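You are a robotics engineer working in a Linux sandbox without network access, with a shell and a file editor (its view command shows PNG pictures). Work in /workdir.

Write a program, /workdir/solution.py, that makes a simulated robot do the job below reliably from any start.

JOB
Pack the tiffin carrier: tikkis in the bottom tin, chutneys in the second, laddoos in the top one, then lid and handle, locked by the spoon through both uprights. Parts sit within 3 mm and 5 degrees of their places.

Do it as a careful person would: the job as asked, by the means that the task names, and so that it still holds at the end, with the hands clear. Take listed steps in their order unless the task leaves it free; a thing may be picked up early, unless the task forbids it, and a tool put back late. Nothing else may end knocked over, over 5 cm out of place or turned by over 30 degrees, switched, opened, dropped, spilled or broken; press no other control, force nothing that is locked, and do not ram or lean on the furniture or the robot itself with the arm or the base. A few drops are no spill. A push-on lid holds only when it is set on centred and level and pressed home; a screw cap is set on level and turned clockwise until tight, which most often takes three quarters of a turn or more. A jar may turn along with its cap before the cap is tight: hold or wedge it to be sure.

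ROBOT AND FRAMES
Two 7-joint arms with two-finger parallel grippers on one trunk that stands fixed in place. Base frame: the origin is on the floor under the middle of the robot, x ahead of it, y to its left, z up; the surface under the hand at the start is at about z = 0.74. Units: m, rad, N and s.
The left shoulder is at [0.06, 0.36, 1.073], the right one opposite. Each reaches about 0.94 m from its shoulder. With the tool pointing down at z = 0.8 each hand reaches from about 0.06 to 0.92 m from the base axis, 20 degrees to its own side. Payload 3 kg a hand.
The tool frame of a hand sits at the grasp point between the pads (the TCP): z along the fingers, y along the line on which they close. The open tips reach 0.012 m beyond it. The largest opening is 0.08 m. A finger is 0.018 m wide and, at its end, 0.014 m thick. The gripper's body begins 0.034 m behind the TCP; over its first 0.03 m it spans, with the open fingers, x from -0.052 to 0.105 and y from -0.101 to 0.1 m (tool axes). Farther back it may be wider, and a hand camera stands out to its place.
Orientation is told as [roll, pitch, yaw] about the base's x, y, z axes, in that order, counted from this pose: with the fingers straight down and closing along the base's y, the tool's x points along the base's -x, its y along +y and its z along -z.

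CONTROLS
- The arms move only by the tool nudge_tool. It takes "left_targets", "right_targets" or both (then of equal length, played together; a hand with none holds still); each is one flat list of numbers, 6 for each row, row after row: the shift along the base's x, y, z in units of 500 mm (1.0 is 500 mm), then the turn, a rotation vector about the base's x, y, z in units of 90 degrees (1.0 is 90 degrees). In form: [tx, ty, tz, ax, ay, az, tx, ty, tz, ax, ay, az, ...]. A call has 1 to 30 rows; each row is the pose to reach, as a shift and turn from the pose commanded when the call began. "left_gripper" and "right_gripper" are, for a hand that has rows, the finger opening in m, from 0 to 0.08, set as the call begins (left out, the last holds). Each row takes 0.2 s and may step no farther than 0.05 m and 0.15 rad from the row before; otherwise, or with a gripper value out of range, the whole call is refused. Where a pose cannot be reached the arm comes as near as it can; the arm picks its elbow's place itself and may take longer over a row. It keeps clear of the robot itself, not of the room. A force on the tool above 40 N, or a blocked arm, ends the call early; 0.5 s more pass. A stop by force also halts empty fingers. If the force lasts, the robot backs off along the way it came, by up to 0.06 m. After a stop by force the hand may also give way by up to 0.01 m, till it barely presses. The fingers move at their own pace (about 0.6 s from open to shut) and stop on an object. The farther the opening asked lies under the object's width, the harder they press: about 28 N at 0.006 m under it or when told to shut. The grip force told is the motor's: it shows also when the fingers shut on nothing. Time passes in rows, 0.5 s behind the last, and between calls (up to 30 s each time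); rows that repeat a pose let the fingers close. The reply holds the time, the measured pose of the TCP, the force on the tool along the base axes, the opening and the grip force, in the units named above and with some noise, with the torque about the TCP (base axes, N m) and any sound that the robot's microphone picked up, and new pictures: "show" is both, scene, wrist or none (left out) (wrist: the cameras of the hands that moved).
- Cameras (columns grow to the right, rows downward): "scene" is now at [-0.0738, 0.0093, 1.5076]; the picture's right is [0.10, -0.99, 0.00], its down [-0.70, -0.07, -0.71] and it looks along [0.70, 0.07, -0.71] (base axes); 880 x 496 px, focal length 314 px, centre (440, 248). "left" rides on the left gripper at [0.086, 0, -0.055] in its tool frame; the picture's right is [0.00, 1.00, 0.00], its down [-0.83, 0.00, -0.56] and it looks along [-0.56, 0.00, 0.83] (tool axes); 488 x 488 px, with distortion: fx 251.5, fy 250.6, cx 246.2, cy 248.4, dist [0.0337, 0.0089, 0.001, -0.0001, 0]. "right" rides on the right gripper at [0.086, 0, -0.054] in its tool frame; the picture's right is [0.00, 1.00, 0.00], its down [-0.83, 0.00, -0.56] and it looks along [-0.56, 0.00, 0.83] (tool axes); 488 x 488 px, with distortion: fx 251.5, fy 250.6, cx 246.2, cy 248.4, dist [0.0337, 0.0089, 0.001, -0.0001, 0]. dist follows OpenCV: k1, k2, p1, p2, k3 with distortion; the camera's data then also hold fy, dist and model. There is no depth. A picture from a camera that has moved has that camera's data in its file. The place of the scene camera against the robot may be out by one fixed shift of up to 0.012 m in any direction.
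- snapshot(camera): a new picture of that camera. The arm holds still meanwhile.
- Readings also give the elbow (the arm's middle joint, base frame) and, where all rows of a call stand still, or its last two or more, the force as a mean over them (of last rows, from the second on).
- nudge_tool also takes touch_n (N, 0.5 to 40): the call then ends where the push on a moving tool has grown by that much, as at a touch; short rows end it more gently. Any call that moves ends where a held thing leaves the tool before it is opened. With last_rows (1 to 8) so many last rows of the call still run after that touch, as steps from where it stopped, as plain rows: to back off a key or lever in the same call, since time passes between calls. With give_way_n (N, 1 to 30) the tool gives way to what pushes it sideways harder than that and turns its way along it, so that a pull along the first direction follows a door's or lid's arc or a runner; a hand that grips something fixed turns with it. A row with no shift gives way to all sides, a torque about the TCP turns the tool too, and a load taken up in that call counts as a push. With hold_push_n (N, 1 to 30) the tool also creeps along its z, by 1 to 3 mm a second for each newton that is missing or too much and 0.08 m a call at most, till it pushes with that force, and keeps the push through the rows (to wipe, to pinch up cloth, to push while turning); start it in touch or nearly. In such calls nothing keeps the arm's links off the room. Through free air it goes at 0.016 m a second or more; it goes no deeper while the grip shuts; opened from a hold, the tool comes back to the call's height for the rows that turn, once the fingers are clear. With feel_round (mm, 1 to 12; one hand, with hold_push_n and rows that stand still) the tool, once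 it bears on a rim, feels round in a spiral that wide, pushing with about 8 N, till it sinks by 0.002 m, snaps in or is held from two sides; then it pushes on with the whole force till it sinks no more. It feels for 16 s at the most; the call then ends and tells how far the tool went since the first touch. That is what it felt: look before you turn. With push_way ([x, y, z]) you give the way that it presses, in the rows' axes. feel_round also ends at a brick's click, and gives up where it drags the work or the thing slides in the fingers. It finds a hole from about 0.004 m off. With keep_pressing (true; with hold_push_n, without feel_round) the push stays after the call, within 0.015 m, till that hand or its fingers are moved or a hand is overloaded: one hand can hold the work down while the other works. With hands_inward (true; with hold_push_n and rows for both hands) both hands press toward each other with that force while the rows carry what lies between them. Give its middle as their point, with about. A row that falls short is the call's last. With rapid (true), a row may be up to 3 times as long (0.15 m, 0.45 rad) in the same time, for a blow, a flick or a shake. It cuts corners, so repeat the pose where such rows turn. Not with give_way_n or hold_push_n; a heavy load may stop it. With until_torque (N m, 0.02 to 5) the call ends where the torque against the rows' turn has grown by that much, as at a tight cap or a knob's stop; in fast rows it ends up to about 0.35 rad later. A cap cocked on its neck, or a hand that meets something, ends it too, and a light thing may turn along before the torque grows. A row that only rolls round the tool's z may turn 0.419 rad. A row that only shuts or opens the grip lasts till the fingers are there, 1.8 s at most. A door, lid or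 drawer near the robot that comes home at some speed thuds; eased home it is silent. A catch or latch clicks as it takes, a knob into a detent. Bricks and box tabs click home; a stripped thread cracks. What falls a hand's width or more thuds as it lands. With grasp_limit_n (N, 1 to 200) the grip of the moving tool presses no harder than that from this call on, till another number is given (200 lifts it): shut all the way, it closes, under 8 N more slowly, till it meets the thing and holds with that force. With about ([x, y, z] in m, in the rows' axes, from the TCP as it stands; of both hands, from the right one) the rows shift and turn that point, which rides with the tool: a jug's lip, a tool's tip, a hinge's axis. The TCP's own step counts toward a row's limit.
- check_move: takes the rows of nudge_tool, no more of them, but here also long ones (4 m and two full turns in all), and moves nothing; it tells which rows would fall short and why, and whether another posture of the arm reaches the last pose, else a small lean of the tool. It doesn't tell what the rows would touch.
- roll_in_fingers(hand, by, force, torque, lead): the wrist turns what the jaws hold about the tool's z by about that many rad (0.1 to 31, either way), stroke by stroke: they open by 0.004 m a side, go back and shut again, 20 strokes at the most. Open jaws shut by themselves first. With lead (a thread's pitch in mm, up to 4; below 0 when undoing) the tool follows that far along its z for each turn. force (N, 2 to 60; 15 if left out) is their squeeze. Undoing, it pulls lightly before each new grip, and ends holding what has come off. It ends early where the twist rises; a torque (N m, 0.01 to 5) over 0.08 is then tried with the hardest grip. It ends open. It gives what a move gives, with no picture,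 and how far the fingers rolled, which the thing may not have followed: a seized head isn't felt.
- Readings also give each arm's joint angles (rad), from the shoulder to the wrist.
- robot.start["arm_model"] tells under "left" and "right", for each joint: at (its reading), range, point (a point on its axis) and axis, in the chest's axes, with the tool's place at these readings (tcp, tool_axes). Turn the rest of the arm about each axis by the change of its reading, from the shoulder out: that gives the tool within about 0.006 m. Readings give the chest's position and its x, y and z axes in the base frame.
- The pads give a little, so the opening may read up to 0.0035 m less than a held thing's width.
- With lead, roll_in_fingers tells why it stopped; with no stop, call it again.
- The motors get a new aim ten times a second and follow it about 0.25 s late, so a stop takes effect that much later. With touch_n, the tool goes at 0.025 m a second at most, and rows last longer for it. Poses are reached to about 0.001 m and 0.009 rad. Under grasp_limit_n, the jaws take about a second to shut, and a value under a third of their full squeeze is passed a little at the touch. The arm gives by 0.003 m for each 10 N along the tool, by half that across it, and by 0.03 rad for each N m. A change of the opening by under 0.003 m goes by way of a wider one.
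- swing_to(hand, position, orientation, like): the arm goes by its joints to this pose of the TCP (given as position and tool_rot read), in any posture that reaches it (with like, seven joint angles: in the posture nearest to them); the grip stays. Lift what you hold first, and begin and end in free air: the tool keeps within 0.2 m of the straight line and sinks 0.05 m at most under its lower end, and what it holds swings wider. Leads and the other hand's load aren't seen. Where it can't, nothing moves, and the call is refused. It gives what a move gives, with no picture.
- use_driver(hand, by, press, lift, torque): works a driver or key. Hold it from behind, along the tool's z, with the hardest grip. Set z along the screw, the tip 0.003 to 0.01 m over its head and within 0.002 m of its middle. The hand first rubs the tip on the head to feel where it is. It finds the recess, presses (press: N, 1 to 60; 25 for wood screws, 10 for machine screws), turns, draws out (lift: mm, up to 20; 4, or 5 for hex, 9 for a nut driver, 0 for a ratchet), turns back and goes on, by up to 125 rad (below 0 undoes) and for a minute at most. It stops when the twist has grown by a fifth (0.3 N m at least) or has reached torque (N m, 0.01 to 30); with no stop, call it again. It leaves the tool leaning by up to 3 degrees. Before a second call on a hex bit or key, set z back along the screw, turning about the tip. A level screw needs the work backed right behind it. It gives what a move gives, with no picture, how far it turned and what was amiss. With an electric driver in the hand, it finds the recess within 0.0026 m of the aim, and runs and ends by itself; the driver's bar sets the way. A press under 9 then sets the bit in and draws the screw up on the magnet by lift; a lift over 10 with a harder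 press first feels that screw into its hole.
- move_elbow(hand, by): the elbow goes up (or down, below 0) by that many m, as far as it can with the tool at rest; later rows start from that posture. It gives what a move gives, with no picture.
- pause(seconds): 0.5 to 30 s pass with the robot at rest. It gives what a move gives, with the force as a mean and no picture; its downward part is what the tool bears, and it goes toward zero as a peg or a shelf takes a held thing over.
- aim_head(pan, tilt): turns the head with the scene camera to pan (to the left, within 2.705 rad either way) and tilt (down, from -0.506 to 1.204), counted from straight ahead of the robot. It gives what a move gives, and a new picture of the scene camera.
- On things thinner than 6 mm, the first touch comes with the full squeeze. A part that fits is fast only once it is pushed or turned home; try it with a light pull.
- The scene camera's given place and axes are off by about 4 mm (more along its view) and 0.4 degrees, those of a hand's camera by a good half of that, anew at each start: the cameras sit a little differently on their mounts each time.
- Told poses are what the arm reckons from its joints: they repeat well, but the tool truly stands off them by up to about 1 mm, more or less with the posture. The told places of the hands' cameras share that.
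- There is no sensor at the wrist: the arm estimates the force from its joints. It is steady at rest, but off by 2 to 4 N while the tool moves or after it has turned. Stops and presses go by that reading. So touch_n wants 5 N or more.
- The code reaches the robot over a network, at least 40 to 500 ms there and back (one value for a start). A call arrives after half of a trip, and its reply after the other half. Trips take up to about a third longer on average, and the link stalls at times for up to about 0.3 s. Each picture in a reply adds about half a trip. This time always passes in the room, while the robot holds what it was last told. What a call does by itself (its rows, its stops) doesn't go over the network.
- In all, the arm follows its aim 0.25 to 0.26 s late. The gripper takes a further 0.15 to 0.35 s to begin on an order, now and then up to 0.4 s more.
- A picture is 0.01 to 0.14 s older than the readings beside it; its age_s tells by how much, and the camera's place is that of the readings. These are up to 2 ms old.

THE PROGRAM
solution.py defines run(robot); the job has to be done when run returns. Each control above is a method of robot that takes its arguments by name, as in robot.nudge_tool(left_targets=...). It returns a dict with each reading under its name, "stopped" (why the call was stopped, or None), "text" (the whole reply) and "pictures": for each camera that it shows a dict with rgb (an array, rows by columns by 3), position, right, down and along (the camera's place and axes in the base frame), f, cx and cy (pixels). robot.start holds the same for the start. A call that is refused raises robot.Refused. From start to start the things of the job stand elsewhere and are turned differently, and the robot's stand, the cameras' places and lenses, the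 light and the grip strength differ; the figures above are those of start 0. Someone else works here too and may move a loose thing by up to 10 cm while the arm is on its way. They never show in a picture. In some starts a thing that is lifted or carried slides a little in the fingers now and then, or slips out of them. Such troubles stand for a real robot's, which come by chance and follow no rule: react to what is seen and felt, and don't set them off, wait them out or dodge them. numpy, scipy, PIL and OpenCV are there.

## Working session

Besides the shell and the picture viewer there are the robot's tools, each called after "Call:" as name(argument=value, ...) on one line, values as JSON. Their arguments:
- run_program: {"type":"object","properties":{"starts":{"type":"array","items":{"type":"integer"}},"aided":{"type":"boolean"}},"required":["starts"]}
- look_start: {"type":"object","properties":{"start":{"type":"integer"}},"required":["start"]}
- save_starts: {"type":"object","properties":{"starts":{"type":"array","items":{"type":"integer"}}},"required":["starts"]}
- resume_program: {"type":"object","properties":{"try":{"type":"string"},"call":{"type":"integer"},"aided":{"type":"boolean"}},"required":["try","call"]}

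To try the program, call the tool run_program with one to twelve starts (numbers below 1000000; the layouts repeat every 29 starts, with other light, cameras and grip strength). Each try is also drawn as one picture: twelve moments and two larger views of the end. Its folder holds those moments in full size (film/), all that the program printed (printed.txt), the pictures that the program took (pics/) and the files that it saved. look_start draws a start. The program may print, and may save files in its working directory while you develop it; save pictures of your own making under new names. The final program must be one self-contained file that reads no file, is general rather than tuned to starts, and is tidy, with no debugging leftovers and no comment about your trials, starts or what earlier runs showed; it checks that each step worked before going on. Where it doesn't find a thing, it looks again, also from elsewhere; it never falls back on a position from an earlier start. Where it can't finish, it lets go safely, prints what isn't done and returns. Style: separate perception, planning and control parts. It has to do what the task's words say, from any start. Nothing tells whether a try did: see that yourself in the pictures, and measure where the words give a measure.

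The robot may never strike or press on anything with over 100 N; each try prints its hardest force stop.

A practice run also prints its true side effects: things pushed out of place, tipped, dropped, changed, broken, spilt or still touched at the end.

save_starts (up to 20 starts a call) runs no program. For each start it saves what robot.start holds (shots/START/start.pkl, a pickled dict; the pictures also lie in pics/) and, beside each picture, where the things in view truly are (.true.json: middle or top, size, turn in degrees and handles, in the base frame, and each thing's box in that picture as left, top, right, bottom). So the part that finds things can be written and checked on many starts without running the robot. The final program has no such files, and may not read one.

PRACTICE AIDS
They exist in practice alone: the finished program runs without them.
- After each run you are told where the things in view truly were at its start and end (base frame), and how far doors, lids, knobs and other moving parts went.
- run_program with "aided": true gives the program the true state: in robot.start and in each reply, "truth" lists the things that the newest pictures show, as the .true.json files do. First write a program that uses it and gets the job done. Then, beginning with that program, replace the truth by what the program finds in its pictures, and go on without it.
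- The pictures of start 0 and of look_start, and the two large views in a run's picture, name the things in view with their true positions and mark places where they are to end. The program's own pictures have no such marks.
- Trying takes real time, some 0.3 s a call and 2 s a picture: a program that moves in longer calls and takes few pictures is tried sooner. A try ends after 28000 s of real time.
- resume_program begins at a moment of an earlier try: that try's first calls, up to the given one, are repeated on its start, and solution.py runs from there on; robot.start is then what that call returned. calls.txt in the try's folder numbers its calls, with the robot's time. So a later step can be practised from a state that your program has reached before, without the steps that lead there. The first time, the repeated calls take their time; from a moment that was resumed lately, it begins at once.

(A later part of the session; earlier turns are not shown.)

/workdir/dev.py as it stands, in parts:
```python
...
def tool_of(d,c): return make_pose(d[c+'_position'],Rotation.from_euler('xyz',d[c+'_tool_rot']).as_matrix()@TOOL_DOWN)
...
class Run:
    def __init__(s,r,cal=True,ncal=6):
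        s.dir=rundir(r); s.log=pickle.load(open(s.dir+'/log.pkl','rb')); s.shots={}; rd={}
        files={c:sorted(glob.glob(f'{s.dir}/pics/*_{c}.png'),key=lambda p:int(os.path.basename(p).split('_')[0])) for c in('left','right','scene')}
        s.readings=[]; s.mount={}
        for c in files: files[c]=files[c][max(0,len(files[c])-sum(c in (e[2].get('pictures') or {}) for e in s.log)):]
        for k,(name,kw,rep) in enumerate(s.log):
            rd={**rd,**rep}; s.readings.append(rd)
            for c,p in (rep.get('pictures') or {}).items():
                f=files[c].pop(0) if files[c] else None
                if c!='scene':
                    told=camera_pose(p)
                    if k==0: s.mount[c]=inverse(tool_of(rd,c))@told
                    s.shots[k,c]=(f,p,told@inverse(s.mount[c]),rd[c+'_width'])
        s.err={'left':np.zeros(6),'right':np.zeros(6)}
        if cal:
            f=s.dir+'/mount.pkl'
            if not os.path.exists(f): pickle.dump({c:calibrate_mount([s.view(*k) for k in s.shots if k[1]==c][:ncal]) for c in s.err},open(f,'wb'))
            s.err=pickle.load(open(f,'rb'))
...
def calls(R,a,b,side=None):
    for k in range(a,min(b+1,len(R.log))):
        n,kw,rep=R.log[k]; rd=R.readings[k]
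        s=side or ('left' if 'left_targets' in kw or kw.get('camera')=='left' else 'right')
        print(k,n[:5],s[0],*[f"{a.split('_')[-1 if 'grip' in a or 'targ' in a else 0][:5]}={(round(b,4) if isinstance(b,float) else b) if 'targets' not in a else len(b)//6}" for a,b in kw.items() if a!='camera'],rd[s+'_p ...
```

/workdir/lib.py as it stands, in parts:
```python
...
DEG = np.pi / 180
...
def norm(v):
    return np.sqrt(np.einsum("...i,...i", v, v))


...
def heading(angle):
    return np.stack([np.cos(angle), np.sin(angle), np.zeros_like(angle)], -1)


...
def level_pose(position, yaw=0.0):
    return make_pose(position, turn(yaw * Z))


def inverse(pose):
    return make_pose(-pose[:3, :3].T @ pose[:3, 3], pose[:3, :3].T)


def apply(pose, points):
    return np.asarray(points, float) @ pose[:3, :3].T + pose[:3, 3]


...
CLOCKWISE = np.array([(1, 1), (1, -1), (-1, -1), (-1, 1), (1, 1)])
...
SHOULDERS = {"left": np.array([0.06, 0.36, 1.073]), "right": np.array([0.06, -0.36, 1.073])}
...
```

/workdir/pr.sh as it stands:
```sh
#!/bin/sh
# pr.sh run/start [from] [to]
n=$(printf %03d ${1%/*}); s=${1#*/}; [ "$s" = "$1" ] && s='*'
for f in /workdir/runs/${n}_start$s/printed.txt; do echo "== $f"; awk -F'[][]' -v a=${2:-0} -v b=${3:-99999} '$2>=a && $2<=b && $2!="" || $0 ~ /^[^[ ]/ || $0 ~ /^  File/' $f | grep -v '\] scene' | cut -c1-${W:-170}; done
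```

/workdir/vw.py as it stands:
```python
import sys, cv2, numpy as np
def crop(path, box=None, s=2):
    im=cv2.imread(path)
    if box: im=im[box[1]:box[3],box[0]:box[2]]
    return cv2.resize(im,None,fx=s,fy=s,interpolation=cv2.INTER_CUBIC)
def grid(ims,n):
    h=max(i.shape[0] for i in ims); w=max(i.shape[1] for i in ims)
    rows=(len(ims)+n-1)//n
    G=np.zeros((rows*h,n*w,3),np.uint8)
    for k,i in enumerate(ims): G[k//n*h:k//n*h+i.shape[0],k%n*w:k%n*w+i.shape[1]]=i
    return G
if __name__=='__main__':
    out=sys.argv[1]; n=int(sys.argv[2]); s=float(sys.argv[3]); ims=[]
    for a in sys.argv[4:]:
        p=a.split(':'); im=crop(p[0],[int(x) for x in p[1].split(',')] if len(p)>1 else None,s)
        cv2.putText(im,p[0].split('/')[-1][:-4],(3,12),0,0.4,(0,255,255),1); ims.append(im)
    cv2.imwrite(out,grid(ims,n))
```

View /workdir/runs/014_start3/film.png

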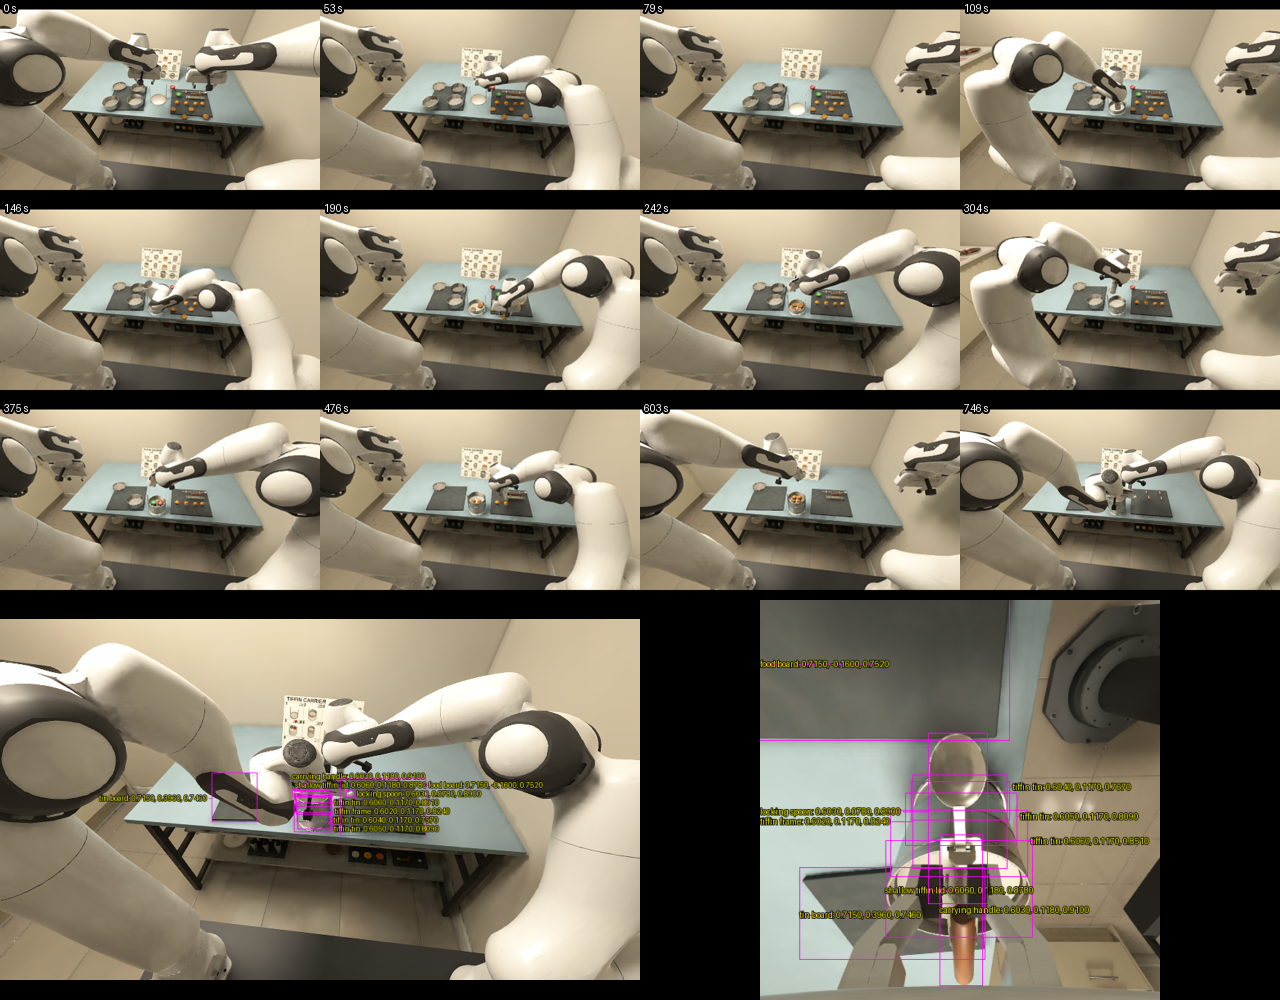

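```bash
cd /workdir; W=160 ./pr.sh 14/4 236 246; W=160 ./pr.sh 14/3 244 266; cat > tr.py <<'E'
import sys
from dev import *
def moves(R,a=0,b=10**9,names=None,thr=0.0025):
    known=[]
    for k,(n,kw,rep) in enumerate(R.log[:b+1]):
        for t in rep.get('truth') or []:
            c=np.array(t['centre'])
            same=[o for o in known if o['name']==t['name']]
            d=[norm(np.array(o['centre'])-c) for o in same]
            if d and min(d)<thr: continue
            if d and min(d)<0.012: known.remove(same[int(np.argmin(d))])
            known.append(t)
            if k>=a and (not names or any(x in t['name'] for x in names)): print(k,t['name'],t['centre'],'yaw',t.get('yaw'),'tilt',t.get('tilt'))
if __name__=='__main__':
    R=Run(sys.argv[1],cal=False); moves(R,int(sys.argv[2]),int(sys.argv[3]),sys.argv[4:])
E
python3 tr.py 14/4 225 265; echo; python3 tr.py 14/3 215 285
```

```text
== /workdir/runs/014_start4/printed.txt
[237] follow frame [ 2.5  0.4 -0.1  0.6 -2.3 -3.3] 0.57 228
[237] follow tin [-2.7 -0.3  0.2 -0.1 -1.5 -0.9] 0.7 215
[237] follow laddoo [-2.7 -1.1 -0.   0.1 -0.1  0. ] 0.98 34
[238] take laddoo right cost 5.0 lean 27 raised 0.0 drop 0.0023205673787742853
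[240] follow laddoo [-0.5  0.5  0.  -0.2 -0.6  0. ] 0.92 34
[243] width 0.0 0.0
[243] Trouble: the laddoo is not in the fingers
Traceback (most recent call last):
  File "solution.py", line 2055, in run
  File "solution.py", line 2025, in run
  File "solution.py", line 2009, in make_safe
  File "solution.py", line 1552, in go
<run_path>.Trouble: the left arm fell 0.016 m short
== /workdir/runs/014_start3/printed.txt
[245] in hand laddoo [ 0.  -0.  -0.1  0.  -0.   0. ] 0.8 23
[245] follow frame [ 7.1  5.2  0.  -0.9 -0.6 -0.4] 0.61 154
[245] follow tin [-5.2 -4.2 -0.7 -0.7 -1.5  4.4] 0.67 215
[247] at [-0.9 -1.   0.5] [ 0.   0.2  0.7  2.4 -4.6  0.5]
[250] follow frame [ 2.9  0.7 -0.  -2.1 -0.1  0.3] 0.53 149
[250] follow tin [-2.8 -0.6 -0.   0.9  0.3  0.7] 0.68 233
[250] follow laddoo [-2.7  1.1 -0.  -0.2 -0.4 -0. ] 0.61 34
[250] take laddoo right cost 8.1 lean 18 raised 0.0 drop 0.009560385718941689
[252] follow laddoo [-1.3 -0.8  0.1  2.5 -2.1 -0. ] 0.69 33
[255] width 0.0342 9.3
[257] in hand laddoo [ 0.   0.   0.4 -0.   0.   0. ] 0.51 22
[259] in hand laddoo [ 4.  -0.1 -2.   0.  -0.   0. ] 0.72 21
[259] follow frame [-8.6 -5.7 -0.8 -2.   0.2 -2.7] 0.51 133
[259] follow tin [ 7.9  4.4  1.  -0.6 -3.5 -4.1] 0.69 237
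[261] feel [ 0.1  0.6  9.6  9.2 -7.3  4.1] stopped in row 4 (right hand): the force on the tool changed by as muc [-2.  -2.5  2.7]
[261] Trouble: the laddoo met something on its way into the tin
[263] feel [-0.4 -1.3  0.  -6.1  4.8 -0.3] stopped in row 2 (right hand): the force on the tool changed by as muc [-2.  -1.4  2.4]
Traceback (most recent call last):
  File "solution.py", line 2055, in run
  File "solution.py", line 2025, in run
  File "solution.py", line 2009, in make_safe
  File "solution.py", line 1552, in go
<run_path>.Trouble: the left arm fell 0.013 m short
229 laddoo [0.654, -0.138, 0.798] yaw -89.0 tilt 0
231 laddoo [0.621, 0.119, 0.944] yaw -51.0 tilt 0
233 laddoo [0.621, 0.119, 0.904] yaw -51.0 tilt 0
234 laddoo [0.62, 0.119, 0.85] yaw -51.0 tilt 1
235 laddoo [0.621, 0.118, 0.846] yaw -50.0 tilt 0
241 laddoo [0.61, -0.054, 0.768] yaw 143.0 tilt 0

215 laddoo [0.587, 0.102, 0.942] yaw -104.0 tilt 0
217 laddoo [0.588, 0.101, 0.902] yaw -104.0 tilt 0
218 laddoo [0.584, 0.094, 0.848] yaw -104.0 tilt 0
227 laddoo [0.669, -0.197, 0.799] yaw -91.0 tilt 0
229 laddoo [0.626, -0.031, 0.887] yaw 177.0 tilt 18
230 laddoo [0.583, 0.13, 0.941] yaw 90.0 tilt 0
232 laddoo [0.581, 0.13, 0.902] yaw 90.0 tilt 0
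233 laddoo [0.582, 0.139, 0.846] yaw 90.0 tilt 0
242 laddoo [0.669, -0.122, 0.799] yaw -90.0 tilt 0
244 laddoo [0.628, 0.095, 0.944] yaw -29.0 tilt 1
246 laddoo [0.631, 0.099, 0.904] yaw -29.0 tilt 1
247 laddoo [0.629, 0.096, 0.85] yaw -29.0 tilt 1
248 laddoo [0.629, 0.095, 0.846] yaw -29.0 tilt 0
256 laddoo [0.668, -0.046, 0.798] yaw -90.0 tilt 0
258 laddoo [0.625, 0.136, 0.952] yaw -98.0 tilt 1
260 laddoo [0.634, 0.143, 0.911] yaw -98.0 tilt 1
261 laddoo [0.634, 0.144, 0.866] yaw -98.0 tilt 1
262 laddoo [0.67, -0.043, 0.789] yaw -90.0 tilt 0
263 laddoo [0.671, -0.044, 0.769] yaw -90.0 tilt 0
```

```bash
cd /workdir; python3 - <<'E'
from dev import *
from tr import moves
R=Run('14/5',cal=False)
calls(R,114,124,'right'); moves(R,114,130)
print(R.log[121][2]['stopped'])
calls(R,370,380,'right'); moves(R,365,390,thr=0.001)
print(R.log[377][2]['stopped'])
E
W=160 ./pr.sh 14/5 358 380
```

```text
114 nudge r gripp=0.0586 targe=15 [0.6009, -0.1487, 0.8404] [0.003, 0.295, 0.468] w 0.0585 0.0 F [1.0, 0.7, -0.7]  
115 snaps r [0.6009, -0.1487, 0.8404] [0.003, 0.295, 0.468] w 0.0585 0.0 F [1.0, 0.7, -0.7]  
116 nudge r gripp=0.0586 targe=5 [0.6026, -0.1512, 0.7996] [0.003, 0.295, 0.468] w 0.0585 0.0 F [1.3, -0.5, 1.0]  
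117 nudge r touch=9 targe=3 [0.6025, -0.1509, 0.7674] [0.004, 0.297, 0.476] w 0.0585 0.0 F [0.3, 0.3, 0.2]  
118 nudge r grasp=10 gripp=0 targe=1 [0.6025, -0.1509, 0.7675] [0.004, 0.297, 0.476] w 0.042 10.2 F [-0.2, 1.2, -0.6]  
119 nudge r targe=5 [0.6028, -0.151, 0.7973] [0.003, 0.295, 0.477] w 0.042 10.0 F [-0.7, 0.2, -2.2]  
120 snaps r [0.6028, -0.151, 0.7973] [0.003, 0.295, 0.477] w 0.042 10.0 F [-0.7, 0.2, -2.2]  
121 nudge r targe=20 [0.6011, -0.138, 0.8468] [-0.005, 0.291, 0.417] w 0.0303 0.1 F [-0.6, 0.4, -0.8] stopped in row 7 (right hand): the held thing left the tool; the commanded pose  
122 nudge r targe=8 [0.603, -0.1525, 0.7863] [-0.002, 0.3, 0.469] w 0.0006 0.1 F [-0.1, 0.1, -0.2]  
123 nudge r touch=9 targe=2 [0.6033, -0.1522, 0.7835] [-0.002, 0.3, 0.469] w 0.0006 0.0 F [0.1, 0.5, 1.3] stopped in row 2 (right hand): the force on the tool changed by as much as was a 
124 nudge r grasp=200 gripp=0.0466 targe=1 [0.6033, -0.1522, 0.7835] [-0.004, 0.3, 0.469] w 0.0462 0.1 F [0.6, 1.2, -0.5]  
118 fried tikki [0.601, -0.151, 0.76] yaw -104.0 tilt 0
119 fried tikki [0.601, -0.151, 0.79] yaw -104.0 tilt 0
124 fried tikki [0.599, -0.146, 0.76] yaw -96.0 tilt 0
stopped in row 7 (right hand): the held thing left the tool; the commanded pose is now the measured one
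370 nudge r show=wrist targe=1 [0.5986, -0.1598, 0.9021] [-0.003, 0.031, 1.589] w 0.0069 36.8 F [-1.3, -1.7, -1.6]  
371 nudge r targe=2 [0.5987, -0.1596, 0.9032] [0.003, 0.042, 1.588] w 0.0069 37.3 F [-0.8, -0.5, -0.6]  
372 nudge r touch=9 targe=1 [0.5984, -0.1532, 0.9027] [0.003, 0.042, 1.588] w 0.0069 37.2 F [-1.0, 0.7, 0.1]  
373 nudge r show=wrist targe=1 [0.5984, -0.1533, 0.9027] [0.003, 0.042, 1.588] w 0.0069 36.9 F [-1.2, 0.1, 0.4]  
374 nudge r touch=9 targe=6 [0.5969, -0.0219, 0.9025] [0.003, 0.042, 1.588] w 0.0066 36.8 F [1.4, -0.7, -0.5]  
375 nudge r show=wrist targe=1 [0.5968, -0.0218, 0.9025] [0.004, 0.04, 1.588] w 0.0066 37.1 F [1.8, -0.5, -0.9]  
376 nudge r targe=2 [0.5969, -0.0207, 0.9053] [0.0, 0.059, 1.588] w 0.0066 36.5 F [0.1, -1.0, -1.1]  
377 nudge r touch=9 targe=1 [0.5977, -0.0155, 0.9051] [-0.001, 0.058, 1.597] w 0.0 28.8 F [-0.1, -0.9, -0.1] stopped in row 1 (right hand): the held thing left the tool; the commanded pose  
378 nudge r grasp=200 gripp=0.012 targe=1 [0.5978, -0.0156, 0.9051] [-0.001, 0.058, 1.597] w 0.012 0.1 F [0.3, 0.6, -0.6]  
379 nudge r targe=6 [0.597, -0.0153, 0.9553] [-0.001, 0.058, 1.595] w 0.012 0.0 F [1.4, 1.6, 0.2]  
380 nudge r targe=3 [0.5971, -0.0153, 0.9552] [-0.001, 0.058, 1.595] w 0.012 0.3 F [1.3, 0.6, 0.6]  
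stopped in row 1 (right hand): the held thing left the tool; the commanded pose is now the measured one
== /workdir/runs/014_start5/printed.txt
[359] follow spoon [ -0.3  -1.7   0.7 -35.    0.9   4.2] 0.94 230
[362] width 0.0069 36.4
[368] follow frame [-1.7  1.  -1.4 -0.   0.  16.3] 0.56 244
[368] in hand spoon [  1.9   1.6   2.7  -0.3 -35.7  11.2] 0.5 323
[368] tip [-92.3   0.5   4.9] [ 0.8  0.3 -1.1]
[370] follow frame [ 0.   0.   0.1  0.1  0.  -0. ] 0.53 125
[370] in hand spoon [-1.  -0.   0.5 -0.  -5.6 -0. ] 0.55 157
[370] tip [-72.   -0.9   1.1] [-1.3 -1.7 -1.6]
[373] follow frame [-0.   0.1  0.1 -0.   0.  -0. ] 0.51 125
[373] in hand spoon [-0.9 -0.   0.  -0.1 -0.1 -0. ] 0.63 164
[373] tip [-66.5  -0.   -0.3] [-1.2  0.1  0.4]
[375] follow frame [ 0.  -0.1  0.2 -0.2  0.   0. ] 0.48 126
[375] in hand spoon [ -0.1   0.    2.1   0.  -18.2   0. ] 0.38 185
[375] tip [68.4  0.5  0.6] [ 1.8 -0.5 -0.9]
[377] feel [ 0.7 -1.6 -0.3  2.4 -0.3  6.1] stopped in row 1 (right hand): the held thing left the tool; the comma [-0.1 -0.9 -0.1]
[377] Trouble: the right arm was stopped in row 1 (right hand): the held thing left the tool; the commanded pose is now the measured one
```

```bash
cd /workdir; for s in 0 3 4 5; do echo "-- $s"; grep -h "in hand" runs/014_start$s/printed.txt | python3 -c "
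import sys,re
for l in sys.stdin:
    v=[float(x) for x in re.findall(r'\[([^\[\]]*)\]',l)[1].split()]
    if max(map(abs,v[:3]))>1.5 or max(map(abs,v[3:]))>25: print(l.strip())
"; done
```

```text
-- 0
[23] in hand frame [ 1.3  0.2 -1.9  0.1 -2.4  1.1] 0.58 247
[25] in hand frame [  3.5  -0.   -2.6  -2.8 -18.    0. ] 0.64 247
[146] in hand mint chutney [-4.   0.   4.   0.  -0.1 -0. ] 0.83 33
[214] in hand laddoo [ 2.  -0.1 -0.5  0.  -0.   0. ] 0.86 23
[243] in hand laddoo [ 4.   0.  -1.7 -0.   0.1 -0. ] 0.92 22
[354] in hand spoon [ 2.7 -1.5  3.2 -0.5 -8.8 13. ] 0.57 332
[361] in hand spoon [-2.1 -0.  -0.2 -0.   1.5 -0. ] 0.73 208
-- 3
[145] in hand mint chutney [ 1.8 -0.  -0.4  0.1  0.   0. ] 0.86 37
[174] in hand tamarind chutney [ 2.1  0.  -0.2 -0.  -0.1 -0. ] 0.77 38
[214] in hand laddoo [ 2.1 -0.  -0.1  0.  -0.   0. ] 0.83 23
[228] in hand laddoo [ 2.  -0.  -0.4  0.  -0.   0. ] 0.95 23
[243] in hand laddoo [ 2.   0.1 -0.3 -0.  -0.   0. ] 0.89 22
[259] in hand laddoo [ 4.  -0.1 -2.   0.  -0.   0. ] 0.72 21
[292] in hand laddoo [ 2.   0.  -0.3  0.  -0.   0. ] 0.7 24
[331] in hand handle [  1.1   0.1  -0.5  -1.5 -26.6   2. ] 0.68 195
[368] in hand spoon [  0.2  -0.7   1.4  -0.6 -31.2  -1.8] 0.56 329
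-- 4
[26] in hand frame [-1.8 -0.  -0.9 -1.9 15.3 -3.2] 0.76 378
[144] in hand mint chutney [ 2.2 -0.  -0.2  0.  -0.1  0. ] 0.7 37
[214] in hand laddoo [ 2.   0.  -0.1 -0.  -0.  -0. ] 0.89 23
[297] in hand lid [ -0.7  -0.    2.  -12.3 -12.6   0. ] 0.55 105
[350] in hand spoon [  1.9  -0.1   0.9  -0.5 -26.   -0.1] 0.6 325
-- 5
[23] in hand frame [-1.6  0.1  0.2  9.   8.9  0.7] 0.67 367
[63] in hand tikki [-1.9 -0.   6.3 -0.  -0.   0. ] 0.7 31
[192] in hand mint chutney [ 3.8  0.1 -0.4 -0.1  0.  -0. ] 0.83 37
[248] in hand laddoo [ 2.1  0.1 -0.2 -0.  -0.   0. ] 0.85 24
[276] in hand laddoo [ 3.9 -0.  -0.4  0.   0.   0. ] 0.8 22
[292] in hand laddoo [ 4.  -0.  -1.6  0.   0.   0. ] 0.85 22
[333] in hand handle [  0.3  -0.    0.  -31.6  -9.7   0.2] 0.59 195
[335] in hand handle [  1.4  -0.1  -1.8   5.6 -34.8   2.5] 0.61 192
[368] in hand spoon [  1.9   1.6   2.7  -0.3 -35.7  11.2] 0.5 323
[375] in hand spoon [ -0.1   0.    2.1   0.  -18.2   0. ] 0.38 185
```

```bash
cd /workdir; cat > t15.py <<'E'
from dev import *
import re,sys
for r in sys.argv[1:]:
    R=Run(r,cal=False); print('--',r)
    out=[]
    for l in open(R.dir+'/printed.txt'):
        m=re.match(r'\[(\d+)\] in hand (.*?) \[(.*?)\] (\S+)',l)
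        if not m: continue
        k=int(m[1]); name=m[2]; v=np.array(m[3].split(),float)
        if name in('spoon',): continue
        side=[c for a,c in R.shots if a==k][0]
        T=tool_of(R.readings[k],side)
        key={'tin':'tiffin tin','lid':'lid','frame':'frame'}.get(name,name)
        tr=[t for j in (k,k-1) for t in R.log[j][2].get('truth') or [] if key in t['name']]
        if not tr: continue
        t=min(tr,key=lambda t:norm(t['centre']-T[:3,3]))
        p=apply(inverse(T),t['centre'])*1e3
        s=f"{k} true {p[0]:5.1f} {p[2]:5.1f} t{t.get('tilt')} fit {v[0]:4.1f} {v[2]:4.1f}"
        if out and out[-1][0]==name and k-out[-1][1]<7: out[-1][2]+=' | '+s; out[-1][1]=k
        else: out.append([name,k,s])
    for o in out: print(o[0][:6].ljust(6),o[2])
E
python3 t15.py 14/5 14/0
```

```text
-- 14/5
frame  23 true  17.2  61.8 t1 fit -1.6  0.2 | 25 true  17.2  61.6 t1 fit  1.0 -0.4
tin    40 true   0.6  11.3 t0 fit -0.0 -0.6 | 42 true  -0.6  10.9 t0 fit -0.1  0.4 | 45 true  -0.5  11.5 t0 fit  0.1 -0.1
tikki  61 true   0.0   6.5 t0 fit -0.0 -0.4 | 63 true   0.6  10.6 t2 fit -1.9  6.3
tikki  75 true  -3.0   6.8 t0 fit  0.0  0.3 | 77 true  -2.3   6.1 t0 fit  0.0  0.2
tikki  89 true   0.0   6.3 t0 fit  0.1  0.2 | 91 true  -0.2   6.2 t0 fit  0.1  0.0
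tikki  105 true  -0.2   5.7 t0 fit  0.0 -0.3 | 107 true   0.0   6.4 t0 fit  0.1 -0.0
tikki  120 true  -0.6   7.5 t0 fit  0.1  0.5
tikki  152 true   0.3   7.0 t0 fit -0.1  0.2 | 154 true  -0.1   6.8 t0 fit -0.0  0.0
tin    171 true  -0.4  11.7 t1 fit -0.1  0.2 | 173 true  -0.6  12.2 t0 fit -0.2  0.3 | 176 true  -0.8  12.6 t0 fit  0.1 -0.1
mint c 192 true  -1.9  17.7 t0 fit  3.8 -0.4 | 194 true  -2.4  17.9 t0 fit -0.2  0.2
tamari 208 true  -4.5  16.6 t1 fit  0.1 -0.8 | 210 true  -4.3  16.2 t0 fit  0.1 -0.1
tin    227 true  -0.2  11.6 t1 fit -0.0  0.1 | 229 true  -0.7  11.4 t0 fit -0.1 -0.0 | 232 true  -0.4  11.9 t0 fit -0.0  0.0
laddoo 248 true   0.2   5.7 t0 fit  2.1 -0.2 | 250 true   0.2   5.2 t0 fit  0.1 -0.1
laddoo 262 true  -1.9   4.9 t0 fit  0.1 -0.4 | 264 true  -0.7   4.5 t0 fit  0.1  0.1
laddoo 276 true   1.4   6.2 t0 fit  3.9 -0.4 | 278 true   1.5   6.1 t1 fit -0.1 -0.0
laddoo 292 true  -0.3   4.9 t0 fit  4.0 -1.6 | 294 true   0.7   4.6 t0 fit -0.0  0.1
lid    310 true   0.5  14.6 t1 fit  0.2  1.3 | 312 true  -0.3  14.4 t1 fit  0.3 -0.7 | 315 true   0.4  13.9 t0 fit  0.1 -0.1
handle 331 true  -0.7  19.8 t1 fit -1.0  1.2 | 333 true  -0.9  18.6 t3 fit  0.3  0.0 | 335 true  -0.4  18.4 t1 fit  1.4 -1.8 | 338 true  -0.4  19.1 t1 fit -0.1  0.1
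-- 14/0
frame  23 true  36.8  51.6 t0 fit  1.3 -1.9 | 25 true  36.8  51.5 t1 fit  3.5 -2.6
tin    41 true   0.2  11.1 t0 fit -0.3 -0.6 | 43 true   0.0  10.2 t0 fit -0.1  0.3 | 46 true  -0.1  10.8 t0 fit  0.0 -0.3
tikki  62 true  -2.5   6.0 t0 fit -0.0  0.1 | 64 true  -3.3   6.8 t1 fit -0.1  0.2
tikki  76 true  -0.6   6.6 t0 fit  0.1  0.0 | 78 true  -0.4   6.7 t0 fit  0.0  0.0
tikki  90 true  -2.6   6.3 t0 fit -0.0  0.2 | 92 true  -2.8   7.2 t1 fit -0.0  0.1
tikki  107 true  -1.2   5.8 t0 fit -0.0 -0.3 | 109 true  -1.8   6.3 t0 fit  0.0  0.0
tin    125 true  -0.2  10.6 t0 fit -0.4  0.2 | 127 true  -0.8  10.5 t0 fit -0.1  0.2 | 130 true  -0.5  10.6 t0 fit  0.1 -0.2
mint c 146 true   5.9  16.8 t1 fit -4.0  4.0 | 148 true   5.8  16.3 t1 fit  0.0  0.1
tamari 160 true  -1.6  18.1 t0 fit  0.1  1.0 | 162 true  -2.0  18.3 t0 fit  0.0  0.1
tin    179 true  -0.1  10.7 t0 fit -0.3 -0.1 | 181 true  -0.7  10.0 t0 fit -0.1  0.4 | 184 true  -0.5   9.8 t0 fit  0.0 -0.2
laddoo 200 true  -0.4   4.5 t0 fit  0.1 -0.2 | 202 true  -0.7   5.0 t0 fit  0.1 -0.1
laddoo 214 true   0.8   4.9 t0 fit  2.0 -0.5 | 217 true   0.2   5.3 t0 fit  0.0 -0.1
laddoo 229 true  -1.0   5.4 t0 fit  0.1  0.1 | 231 true  -0.9   5.0 t0 fit  0.0  0.1
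laddoo 243 true  -1.5   6.1 t0 fit  4.0 -1.7 | 245 true  -1.5   6.2 t0 fit -0.0  0.1
laddoo 258 true  -1.3   5.3 t0 fit  0.0 -0.6 | 260 true  -1.1   5.0 t0 fit  0.0 -0.0
lid    276 true  -0.5  14.1 t1 fit -0.8  1.4 | 278 true  -0.0  15.1 t1 fit  0.3 -0.5 | 281 true  -0.6  14.7 t0 fit  0.0 -0.1
handle 297 true   2.0  19.5 t0 fit  0.6  0.1 | 299 true   1.2  19.7 t0 fit -0.2  1.3 | 301 true   1.1  18.9 t1 fit -0.1  0.1 | 304 true   1.5  18.9 t1 fit  0.2 -0.0
```

```bash
cd /workdir; cat > t16.py <<'E'
from dev import *
import re,sys
for r in sys.argv[1:]:
    R=Run(r,cal=False); print('--',r)
    for l in open(R.dir+'/printed.txt'):
        m=re.match(r'\[(\d+)\] short (\S+) (.*)',l)
        if not m: continue
        k=int(m[1]); side='left' if 'left_targets' in R.log[k][1] else 'right'
        T=tool_of(R.readings[k],side)
        def near(j,key,p):
            tr=[t for t in R.log[j][2].get('truth') or [] if any(q in t['name'] for q in key)]
            return min(tr,key=lambda t:norm(t['centre']-p)) if tr else None
        c=apply(T,(0,0.065,0.011))
        a=[near(j,['tiffin tin','lid'],c) for j in range(k-2,k+9)]; a=[x for x in a if x]
        f=[near(j,['frame'],c) for j in range(k-2,k+9)]; f=[x for x in f if x]
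        T2=tool_of(R.readings[k-2],side)
        print(k,side[0],'ydir',T[:2,1].round(2),'frame',f[0]['centre'][:2],f[-1]['centre'][:2],'tin before',a[0]['centre'][:2],'handmove',((T-T2)[:2,3]*1e3).round(1),'after',a[-1]['centre'],m[3])
E
python3 t16.py 14/5 14/0 14/3 14/4; grep -h "seated" runs/014_start3/printed.txt
```

```text
-- 14/5
47 l ydir [0.98 0.21] frame [0.595, 0.082] [0.595, 0.082] tin before [0.593, 0.082] handmove [1.3 0.1] after [0.594, 0.082, 0.767] [0.1 1.2 1.1] [ 0.3  0.3  0.  -1.9 -1.3 -1.1]
178 l ydir [0.98 0.21] frame [0.595, 0.082] [0.595, 0.082] tin before [0.593, 0.083] handmove [ 0.4 -1. ] after [0.593, 0.082, 0.809] [ 1.2 -0.1  1. ] [-0.1 -0.6 -0.1  1.2 -2.8 -0.6]
234 l ydir [0.95 0.32] frame [0.595, 0.082] [0.595, 0.082] tin before [0.593, 0.082] handmove [-0.1 -0.1] after [0.593, 0.082, 0.851] [-0.1 -0.6  0.1] [-0.3 -0.3  0.3 -1.2 -3.6  3.7]
317 l ydir [0.62 0.78] frame [0.595, 0.082] [0.595, 0.082] tin before [0.592, 0.082] handmove [-0.5 -0.9] after [0.592, 0.082, 0.878] [-2.3  0.8  2.7] [-0.1 -0.4  0.2 -2.5 -2.  -4.3]
-- 14/0
48 l ydir [0.97 0.25] frame [0.661, 0.049] [0.661, 0.049] tin before [0.661, 0.049] handmove [1. 0.] after [0.662, 0.049, 0.767] [-0.5  0.4  1.7] [ 0.3 -0.2 -0.6 -2.2 -3.9 -0.1]
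132 l ydir [0.98 0.21] frame [0.661, 0.049] [0.661, 0.049] tin before [0.661, 0.048] handmove [-0.6  0.3] after [0.661, 0.049, 0.809] [0.1 0.7 1.2] [-0.2 -0.4 -0.6 -0.3  2.4 -0.2]
186 l ydir [0.95 0.3 ] frame [0.661, 0.049] [0.661, 0.049] tin before [0.66, 0.048] handmove [-0.2  0.4] after [0.66, 0.049, 0.851] [-1.1  1.  -1.6] [-0.2  0.2 -0.6 -2.1  2.1 -2.5]
283 l ydir [0.62 0.78] frame [0.661, 0.049] [0.661, 0.049] tin before [0.66, 0.049] handmove [ 0.9 -0.4] after [0.66, 0.049, 0.878] [-0.2 -0.7  1.5] [ 0.4 -0.3 -0.4  0.3 -3.1 -2.3]
-- 14/3
47 l ydir [0.98 0.2 ] frame [0.601, 0.116] [0.601, 0.116] tin before [0.602, 0.117] handmove [-0.4 -1.3] after [0.602, 0.116, 0.767] [-1.9  0.3 -0.9] [-0.5 -0.6 -0.5  0.8 -1.1 -2.4]
131 l ydir [0.98 0.21] frame [0.602, 0.117] [0.602, 0.117] tin before [0.605, 0.117] handmove [-0.3 -0.1] after [0.605, 0.116, 0.809] [ 0.7  0.6 -1.2] [-0.2  0.  -0.2  2.6  4.  -3.8]
200 l ydir [0.95 0.32] frame [0.602, 0.117] [0.602, 0.117] tin before [0.605, 0.116] handmove [ 0.7 -0.2] after [0.606, 0.117, 0.851] [-0.2  0.3 -1.1] [ 0.4 -0.1  0.   3.2 -2.  -1.2]
317 l ydir [0.62 0.79] frame [0.602, 0.117] [0.602, 0.117] tin before [0.606, 0.116] handmove [-0.1  0.7] after [0.606, 0.117, 0.878] [-0.5  0.3  0.8] [ 0.1  0.4 -0.2  3.   2.9  6.8]
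-- 14/4
48 l ydir [0.98 0.19] frame [0.598, 0.094] [0.598, 0.094] tin before [0.598, 0.095] handmove [-0.1 -0.4] after [0.599, 0.094, 0.767] [0.7 0.8 1.6] [-0.2  0.   0.1  1.4  4.8 -2.7]
131 l ydir [0.98 0.19] frame [0.598, 0.094] [0.598, 0.094] tin before [0.597, 0.095] handmove [0.3 0.4] after [0.597, 0.095, 0.809] [-0.3 -0.1  0.3] [-0.2  0.4 -0.  -0.6 -0.9 -1.2]
186 l ydir [0.95 0.3 ] frame [0.598, 0.094] [0.598, 0.094] tin before [0.597, 0.096] handmove [-0.1 -0.3] after [0.597, 0.096, 0.851] [-0.2  1.9 -0.2] [-0.   0.   0.1 -1.7 -2.6  2.5]
299 l ydir [0.64 0.77] frame [0.598, 0.094] [0.598, 0.094] tin before [0.597, 0.096] handmove [-1.7  0. ] after [0.595, 0.096, 0.878] [ 0.9 -0.5 -2.1] [-0.5 -0.1 -1.   0.2  0.1 -0.8]
[53] seated? 0 [ 0.2 -0.  -0.1] 0.5
[137] seated? 1 [ 1.7 -0.2 -0.2] 0.4
[206] seated? 2 [3.  0.2 0.2] 0.3
[284] seated? 2 [ 4.  -0.4 -1.2] 0.2
[323] seated? 3 [2.7 0.9 0.4] 0.5
[344] seated? 4 [ 1.   1.5 -0. ] 0.5
```

```bash
cd /workdir; cat t12.py; ls shots | tr '\n' ' '; ls shots/10/pics; python3 -c "
import json;d=json.load(open('shots/10/pics/000_scene.true.json'));print(str(d)[:700])"; cat vw.py | head -30
```

```text
from dev import *
import sys
for s in map(int,sys.argv[1:]):
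    R=Run(f'6/{s}'); S=Scene(R.views()[2:]); pickle.dump([(t.shape.name,t.shape is MATS[1],t.pose) for t in S.things],open(R.dir+'/scene.pkl','wb'))
    g=frame_stand(S); print(s,len(S.things),S.frame.position,None if g is None else g[:2,3],[round(tilt_of(t.pose)/DEG) for t in S.loose])
    if g is not None:
        p=plan_transfer(Relief(S.besides(S.frame)),S.frame,[g]); print('  frame',p and (p.side,round(p.cost,1))); S.frame.pose=g
    print('  ',[(t.shape.name,p and (p.side,round(float(p.cost),1))) for t in S.loose if t.shape in(TIN,LID) for p in [plan_transfer(Relief(S.besides(t)),t,[seat(S.frame,0 if t.shape is TIN else 3)],sides=('left','right'))]])
    t=[t for t in S.loose if t.shape is TAMARIND][0]; G=parking_places(S,t); p=plan_transfer(Relief(S.besides(t)),t,G,.004); print('   park',[g[:3,3] for g in G],p and (p.side,round(p.cost,1)))
0 1 10 11 12 13 14 15 16 17 18 19 2 20 21 22 23 24 25 26 27 28 3 4 5 6 7 8 9 000_left.json
000_left.png
000_left.true.json
000_right.json
000_right.png
000_right.true.json
000_scene.json
000_scene.png
000_scene.true.json
{'time_s': 0.0, 'things': [{'name': 'tiffin frame', 'centre': [0.734, 0.211, 0.824], 'size': [0.142, 0.142, 0.168], 'yaw': -85.0, 'tilt': 0, 'foot_top_z': [0.74, 0.908], 'box': [423, 203, 466, 256]}, {'name': 'tiffin tin', 'centre': [0.595, 0.387, 0.776], 'size': [0.132, 0.132, 0.048], 'yaw': 95.0, 'tilt': 0, 'foot_top_z': [0.752, 0.8], 'box': [364, 235, 404, 271]}, {'name': 'tiffin tin', 'centre': [0.568, 0.588, 0.776], 'size': [0.132, 0.132, 0.048], 'yaw': -140.0, 'tilt': 0, 'foot_top_z': [0.752, 0.8], 'box': [306, 231, 349, 266]}, {'name': 'tiffin tin', 'centre': [0.795, 0.4, 0.776], 'size': [0.132, 0.132, 0.048], 'yaw': -87.0, 'tilt': 0, 'foot_top_z': [0.752, 0.8], 'box': [383, 203, 418,
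import sys, cv2, numpy as np
def crop(path, box=None, s=2):
    im=cv2.imread(path)
    if box: im=im[box[1]:box[3],box[0]:box[2]]
    return cv2.resize(im,None,fx=s,fy=s,interpolation=cv2.INTER_CUBIC)
def grid(ims,n):
    h=max(i.shape[0] for i in ims); w=max(i.shape[1] for i in ims)
    rows=(len(ims)+n-1)//n
    G=np.zeros((rows*h,n*w,3),np.uint8)
    for k,i in enumerate(ims): G[k//n*h:k//n*h+i.shape[0],k%n*w:k%n*w+i.shape[1]]=i
    return G
if __name__=='__main__':
    out=sys.argv[1]; n=int(sys.argv[2]); s=float(sys.argv[3]); ims=[]
    for a in sys.argv[4:]:
        p=a.split(':'); im=crop(p[0],[int(x) for x in p[1].split(',')] if len(p)>1 else None,s)
        cv2.putText(im,p[0].split('/')[-1][:-4],(3,12),0,0.4,(0,255,255),1); ims.append(im)
    cv2.imwrite(out,grid(ims,n))
```

```bash
cd /workdir; cat > lay.py <<'E'
from dev import *
def truth_of(s):
    out=[]
    srcs=[json.load(open(f))['things'] for f in sorted(glob.glob(f'shots/{s}/pics/*.true.json'))]
    for d in sorted(glob.glob('runs/*_start*')):
        n=int(d.split('start')[1])
        if n%29==s and os.path.exists(d+'/log.pkl') and int(d[5:8]) in (6,11,14)+tuple(range(20,999)):
            log=pickle.load(open(d+'/log.pkl','rb'))
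            if log[0][2]['clock']<1: srcs+=[e[2].get('truth') or [] for e in log[:16]]
    for src in srcs:
        for t in src:
            if not any(o['name']==t['name'] and norm(np.array(o['centre'])-t['centre'])<0.02 for o in out): out.append(t)
    return out
if __name__=='__main__':
    ims=[]
    for s in range(29):
        T=truth_of(s); im=np.full((150,330,3),230,np.uint8); k=250
        P=lambda p:(int((0.8-p[1])*k),int((1.05-p[0])*k))
        for t in sorted(T,key=lambda t:t['centre'][2]):
            n=t['name']; c=t['centre']; sz=t['size']
            col={'fried tikki':(0,100,200),'laddoo':(0,200,255),'mint chutney':(0,200,0),'tamarind chutney':(0,0,220),'tiffin frame':(255,0,0)}.get(n,(160,160,160) if 'board' in n else (60,60,60))
            if 'board' in n or 'handle' in n or 'spoon' in n or 'card' in n:
                pts=apply(level_pose(c,t['yaw']*DEG),[(x*sz[0]/2,y*sz[1]/2,0) for x,y in CLOCKWISE]); cv2.fillConvexPoly(im,np.array([P(p) for p in pts]),col)
            elif sz[0]<0.3:
                cv2.circle(im,P(c),int(sz[0]/2*k),col,1 if sz[0]>0.1 else -1)
                if 'frame' in n: cv2.line(im,P(c+0.07*heading(t['yaw']*DEG)),P(c-0.07*heading(t['yaw']*DEG)),col)
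                if t['tilt']>3: cv2.putText(im,str(t['tilt']),P(c),0,0.4,(255,0,255))
        for sh in SHOULDERS.values(): cv2.circle(im,P(sh),int(0.79*k),(200,150,150))
        cv2.putText(im,f'{s} n={len(T)}',(2,12),0,0.45,(0,0,0)); im[-1]=0; im[:,-1]=0; ims.append(im)
    cv2.imwrite('v/a.png',grid(ims,5)); print([(t['name'],t['size'],t['yaw']) for t in truth_of(5) if t['size'][0]>0.15 or t['size'][1]>0.15])
E
python3 lay.py
```

```text
[('carrying handle', [0.16, 0.03, 0.047], -95.0)]
```

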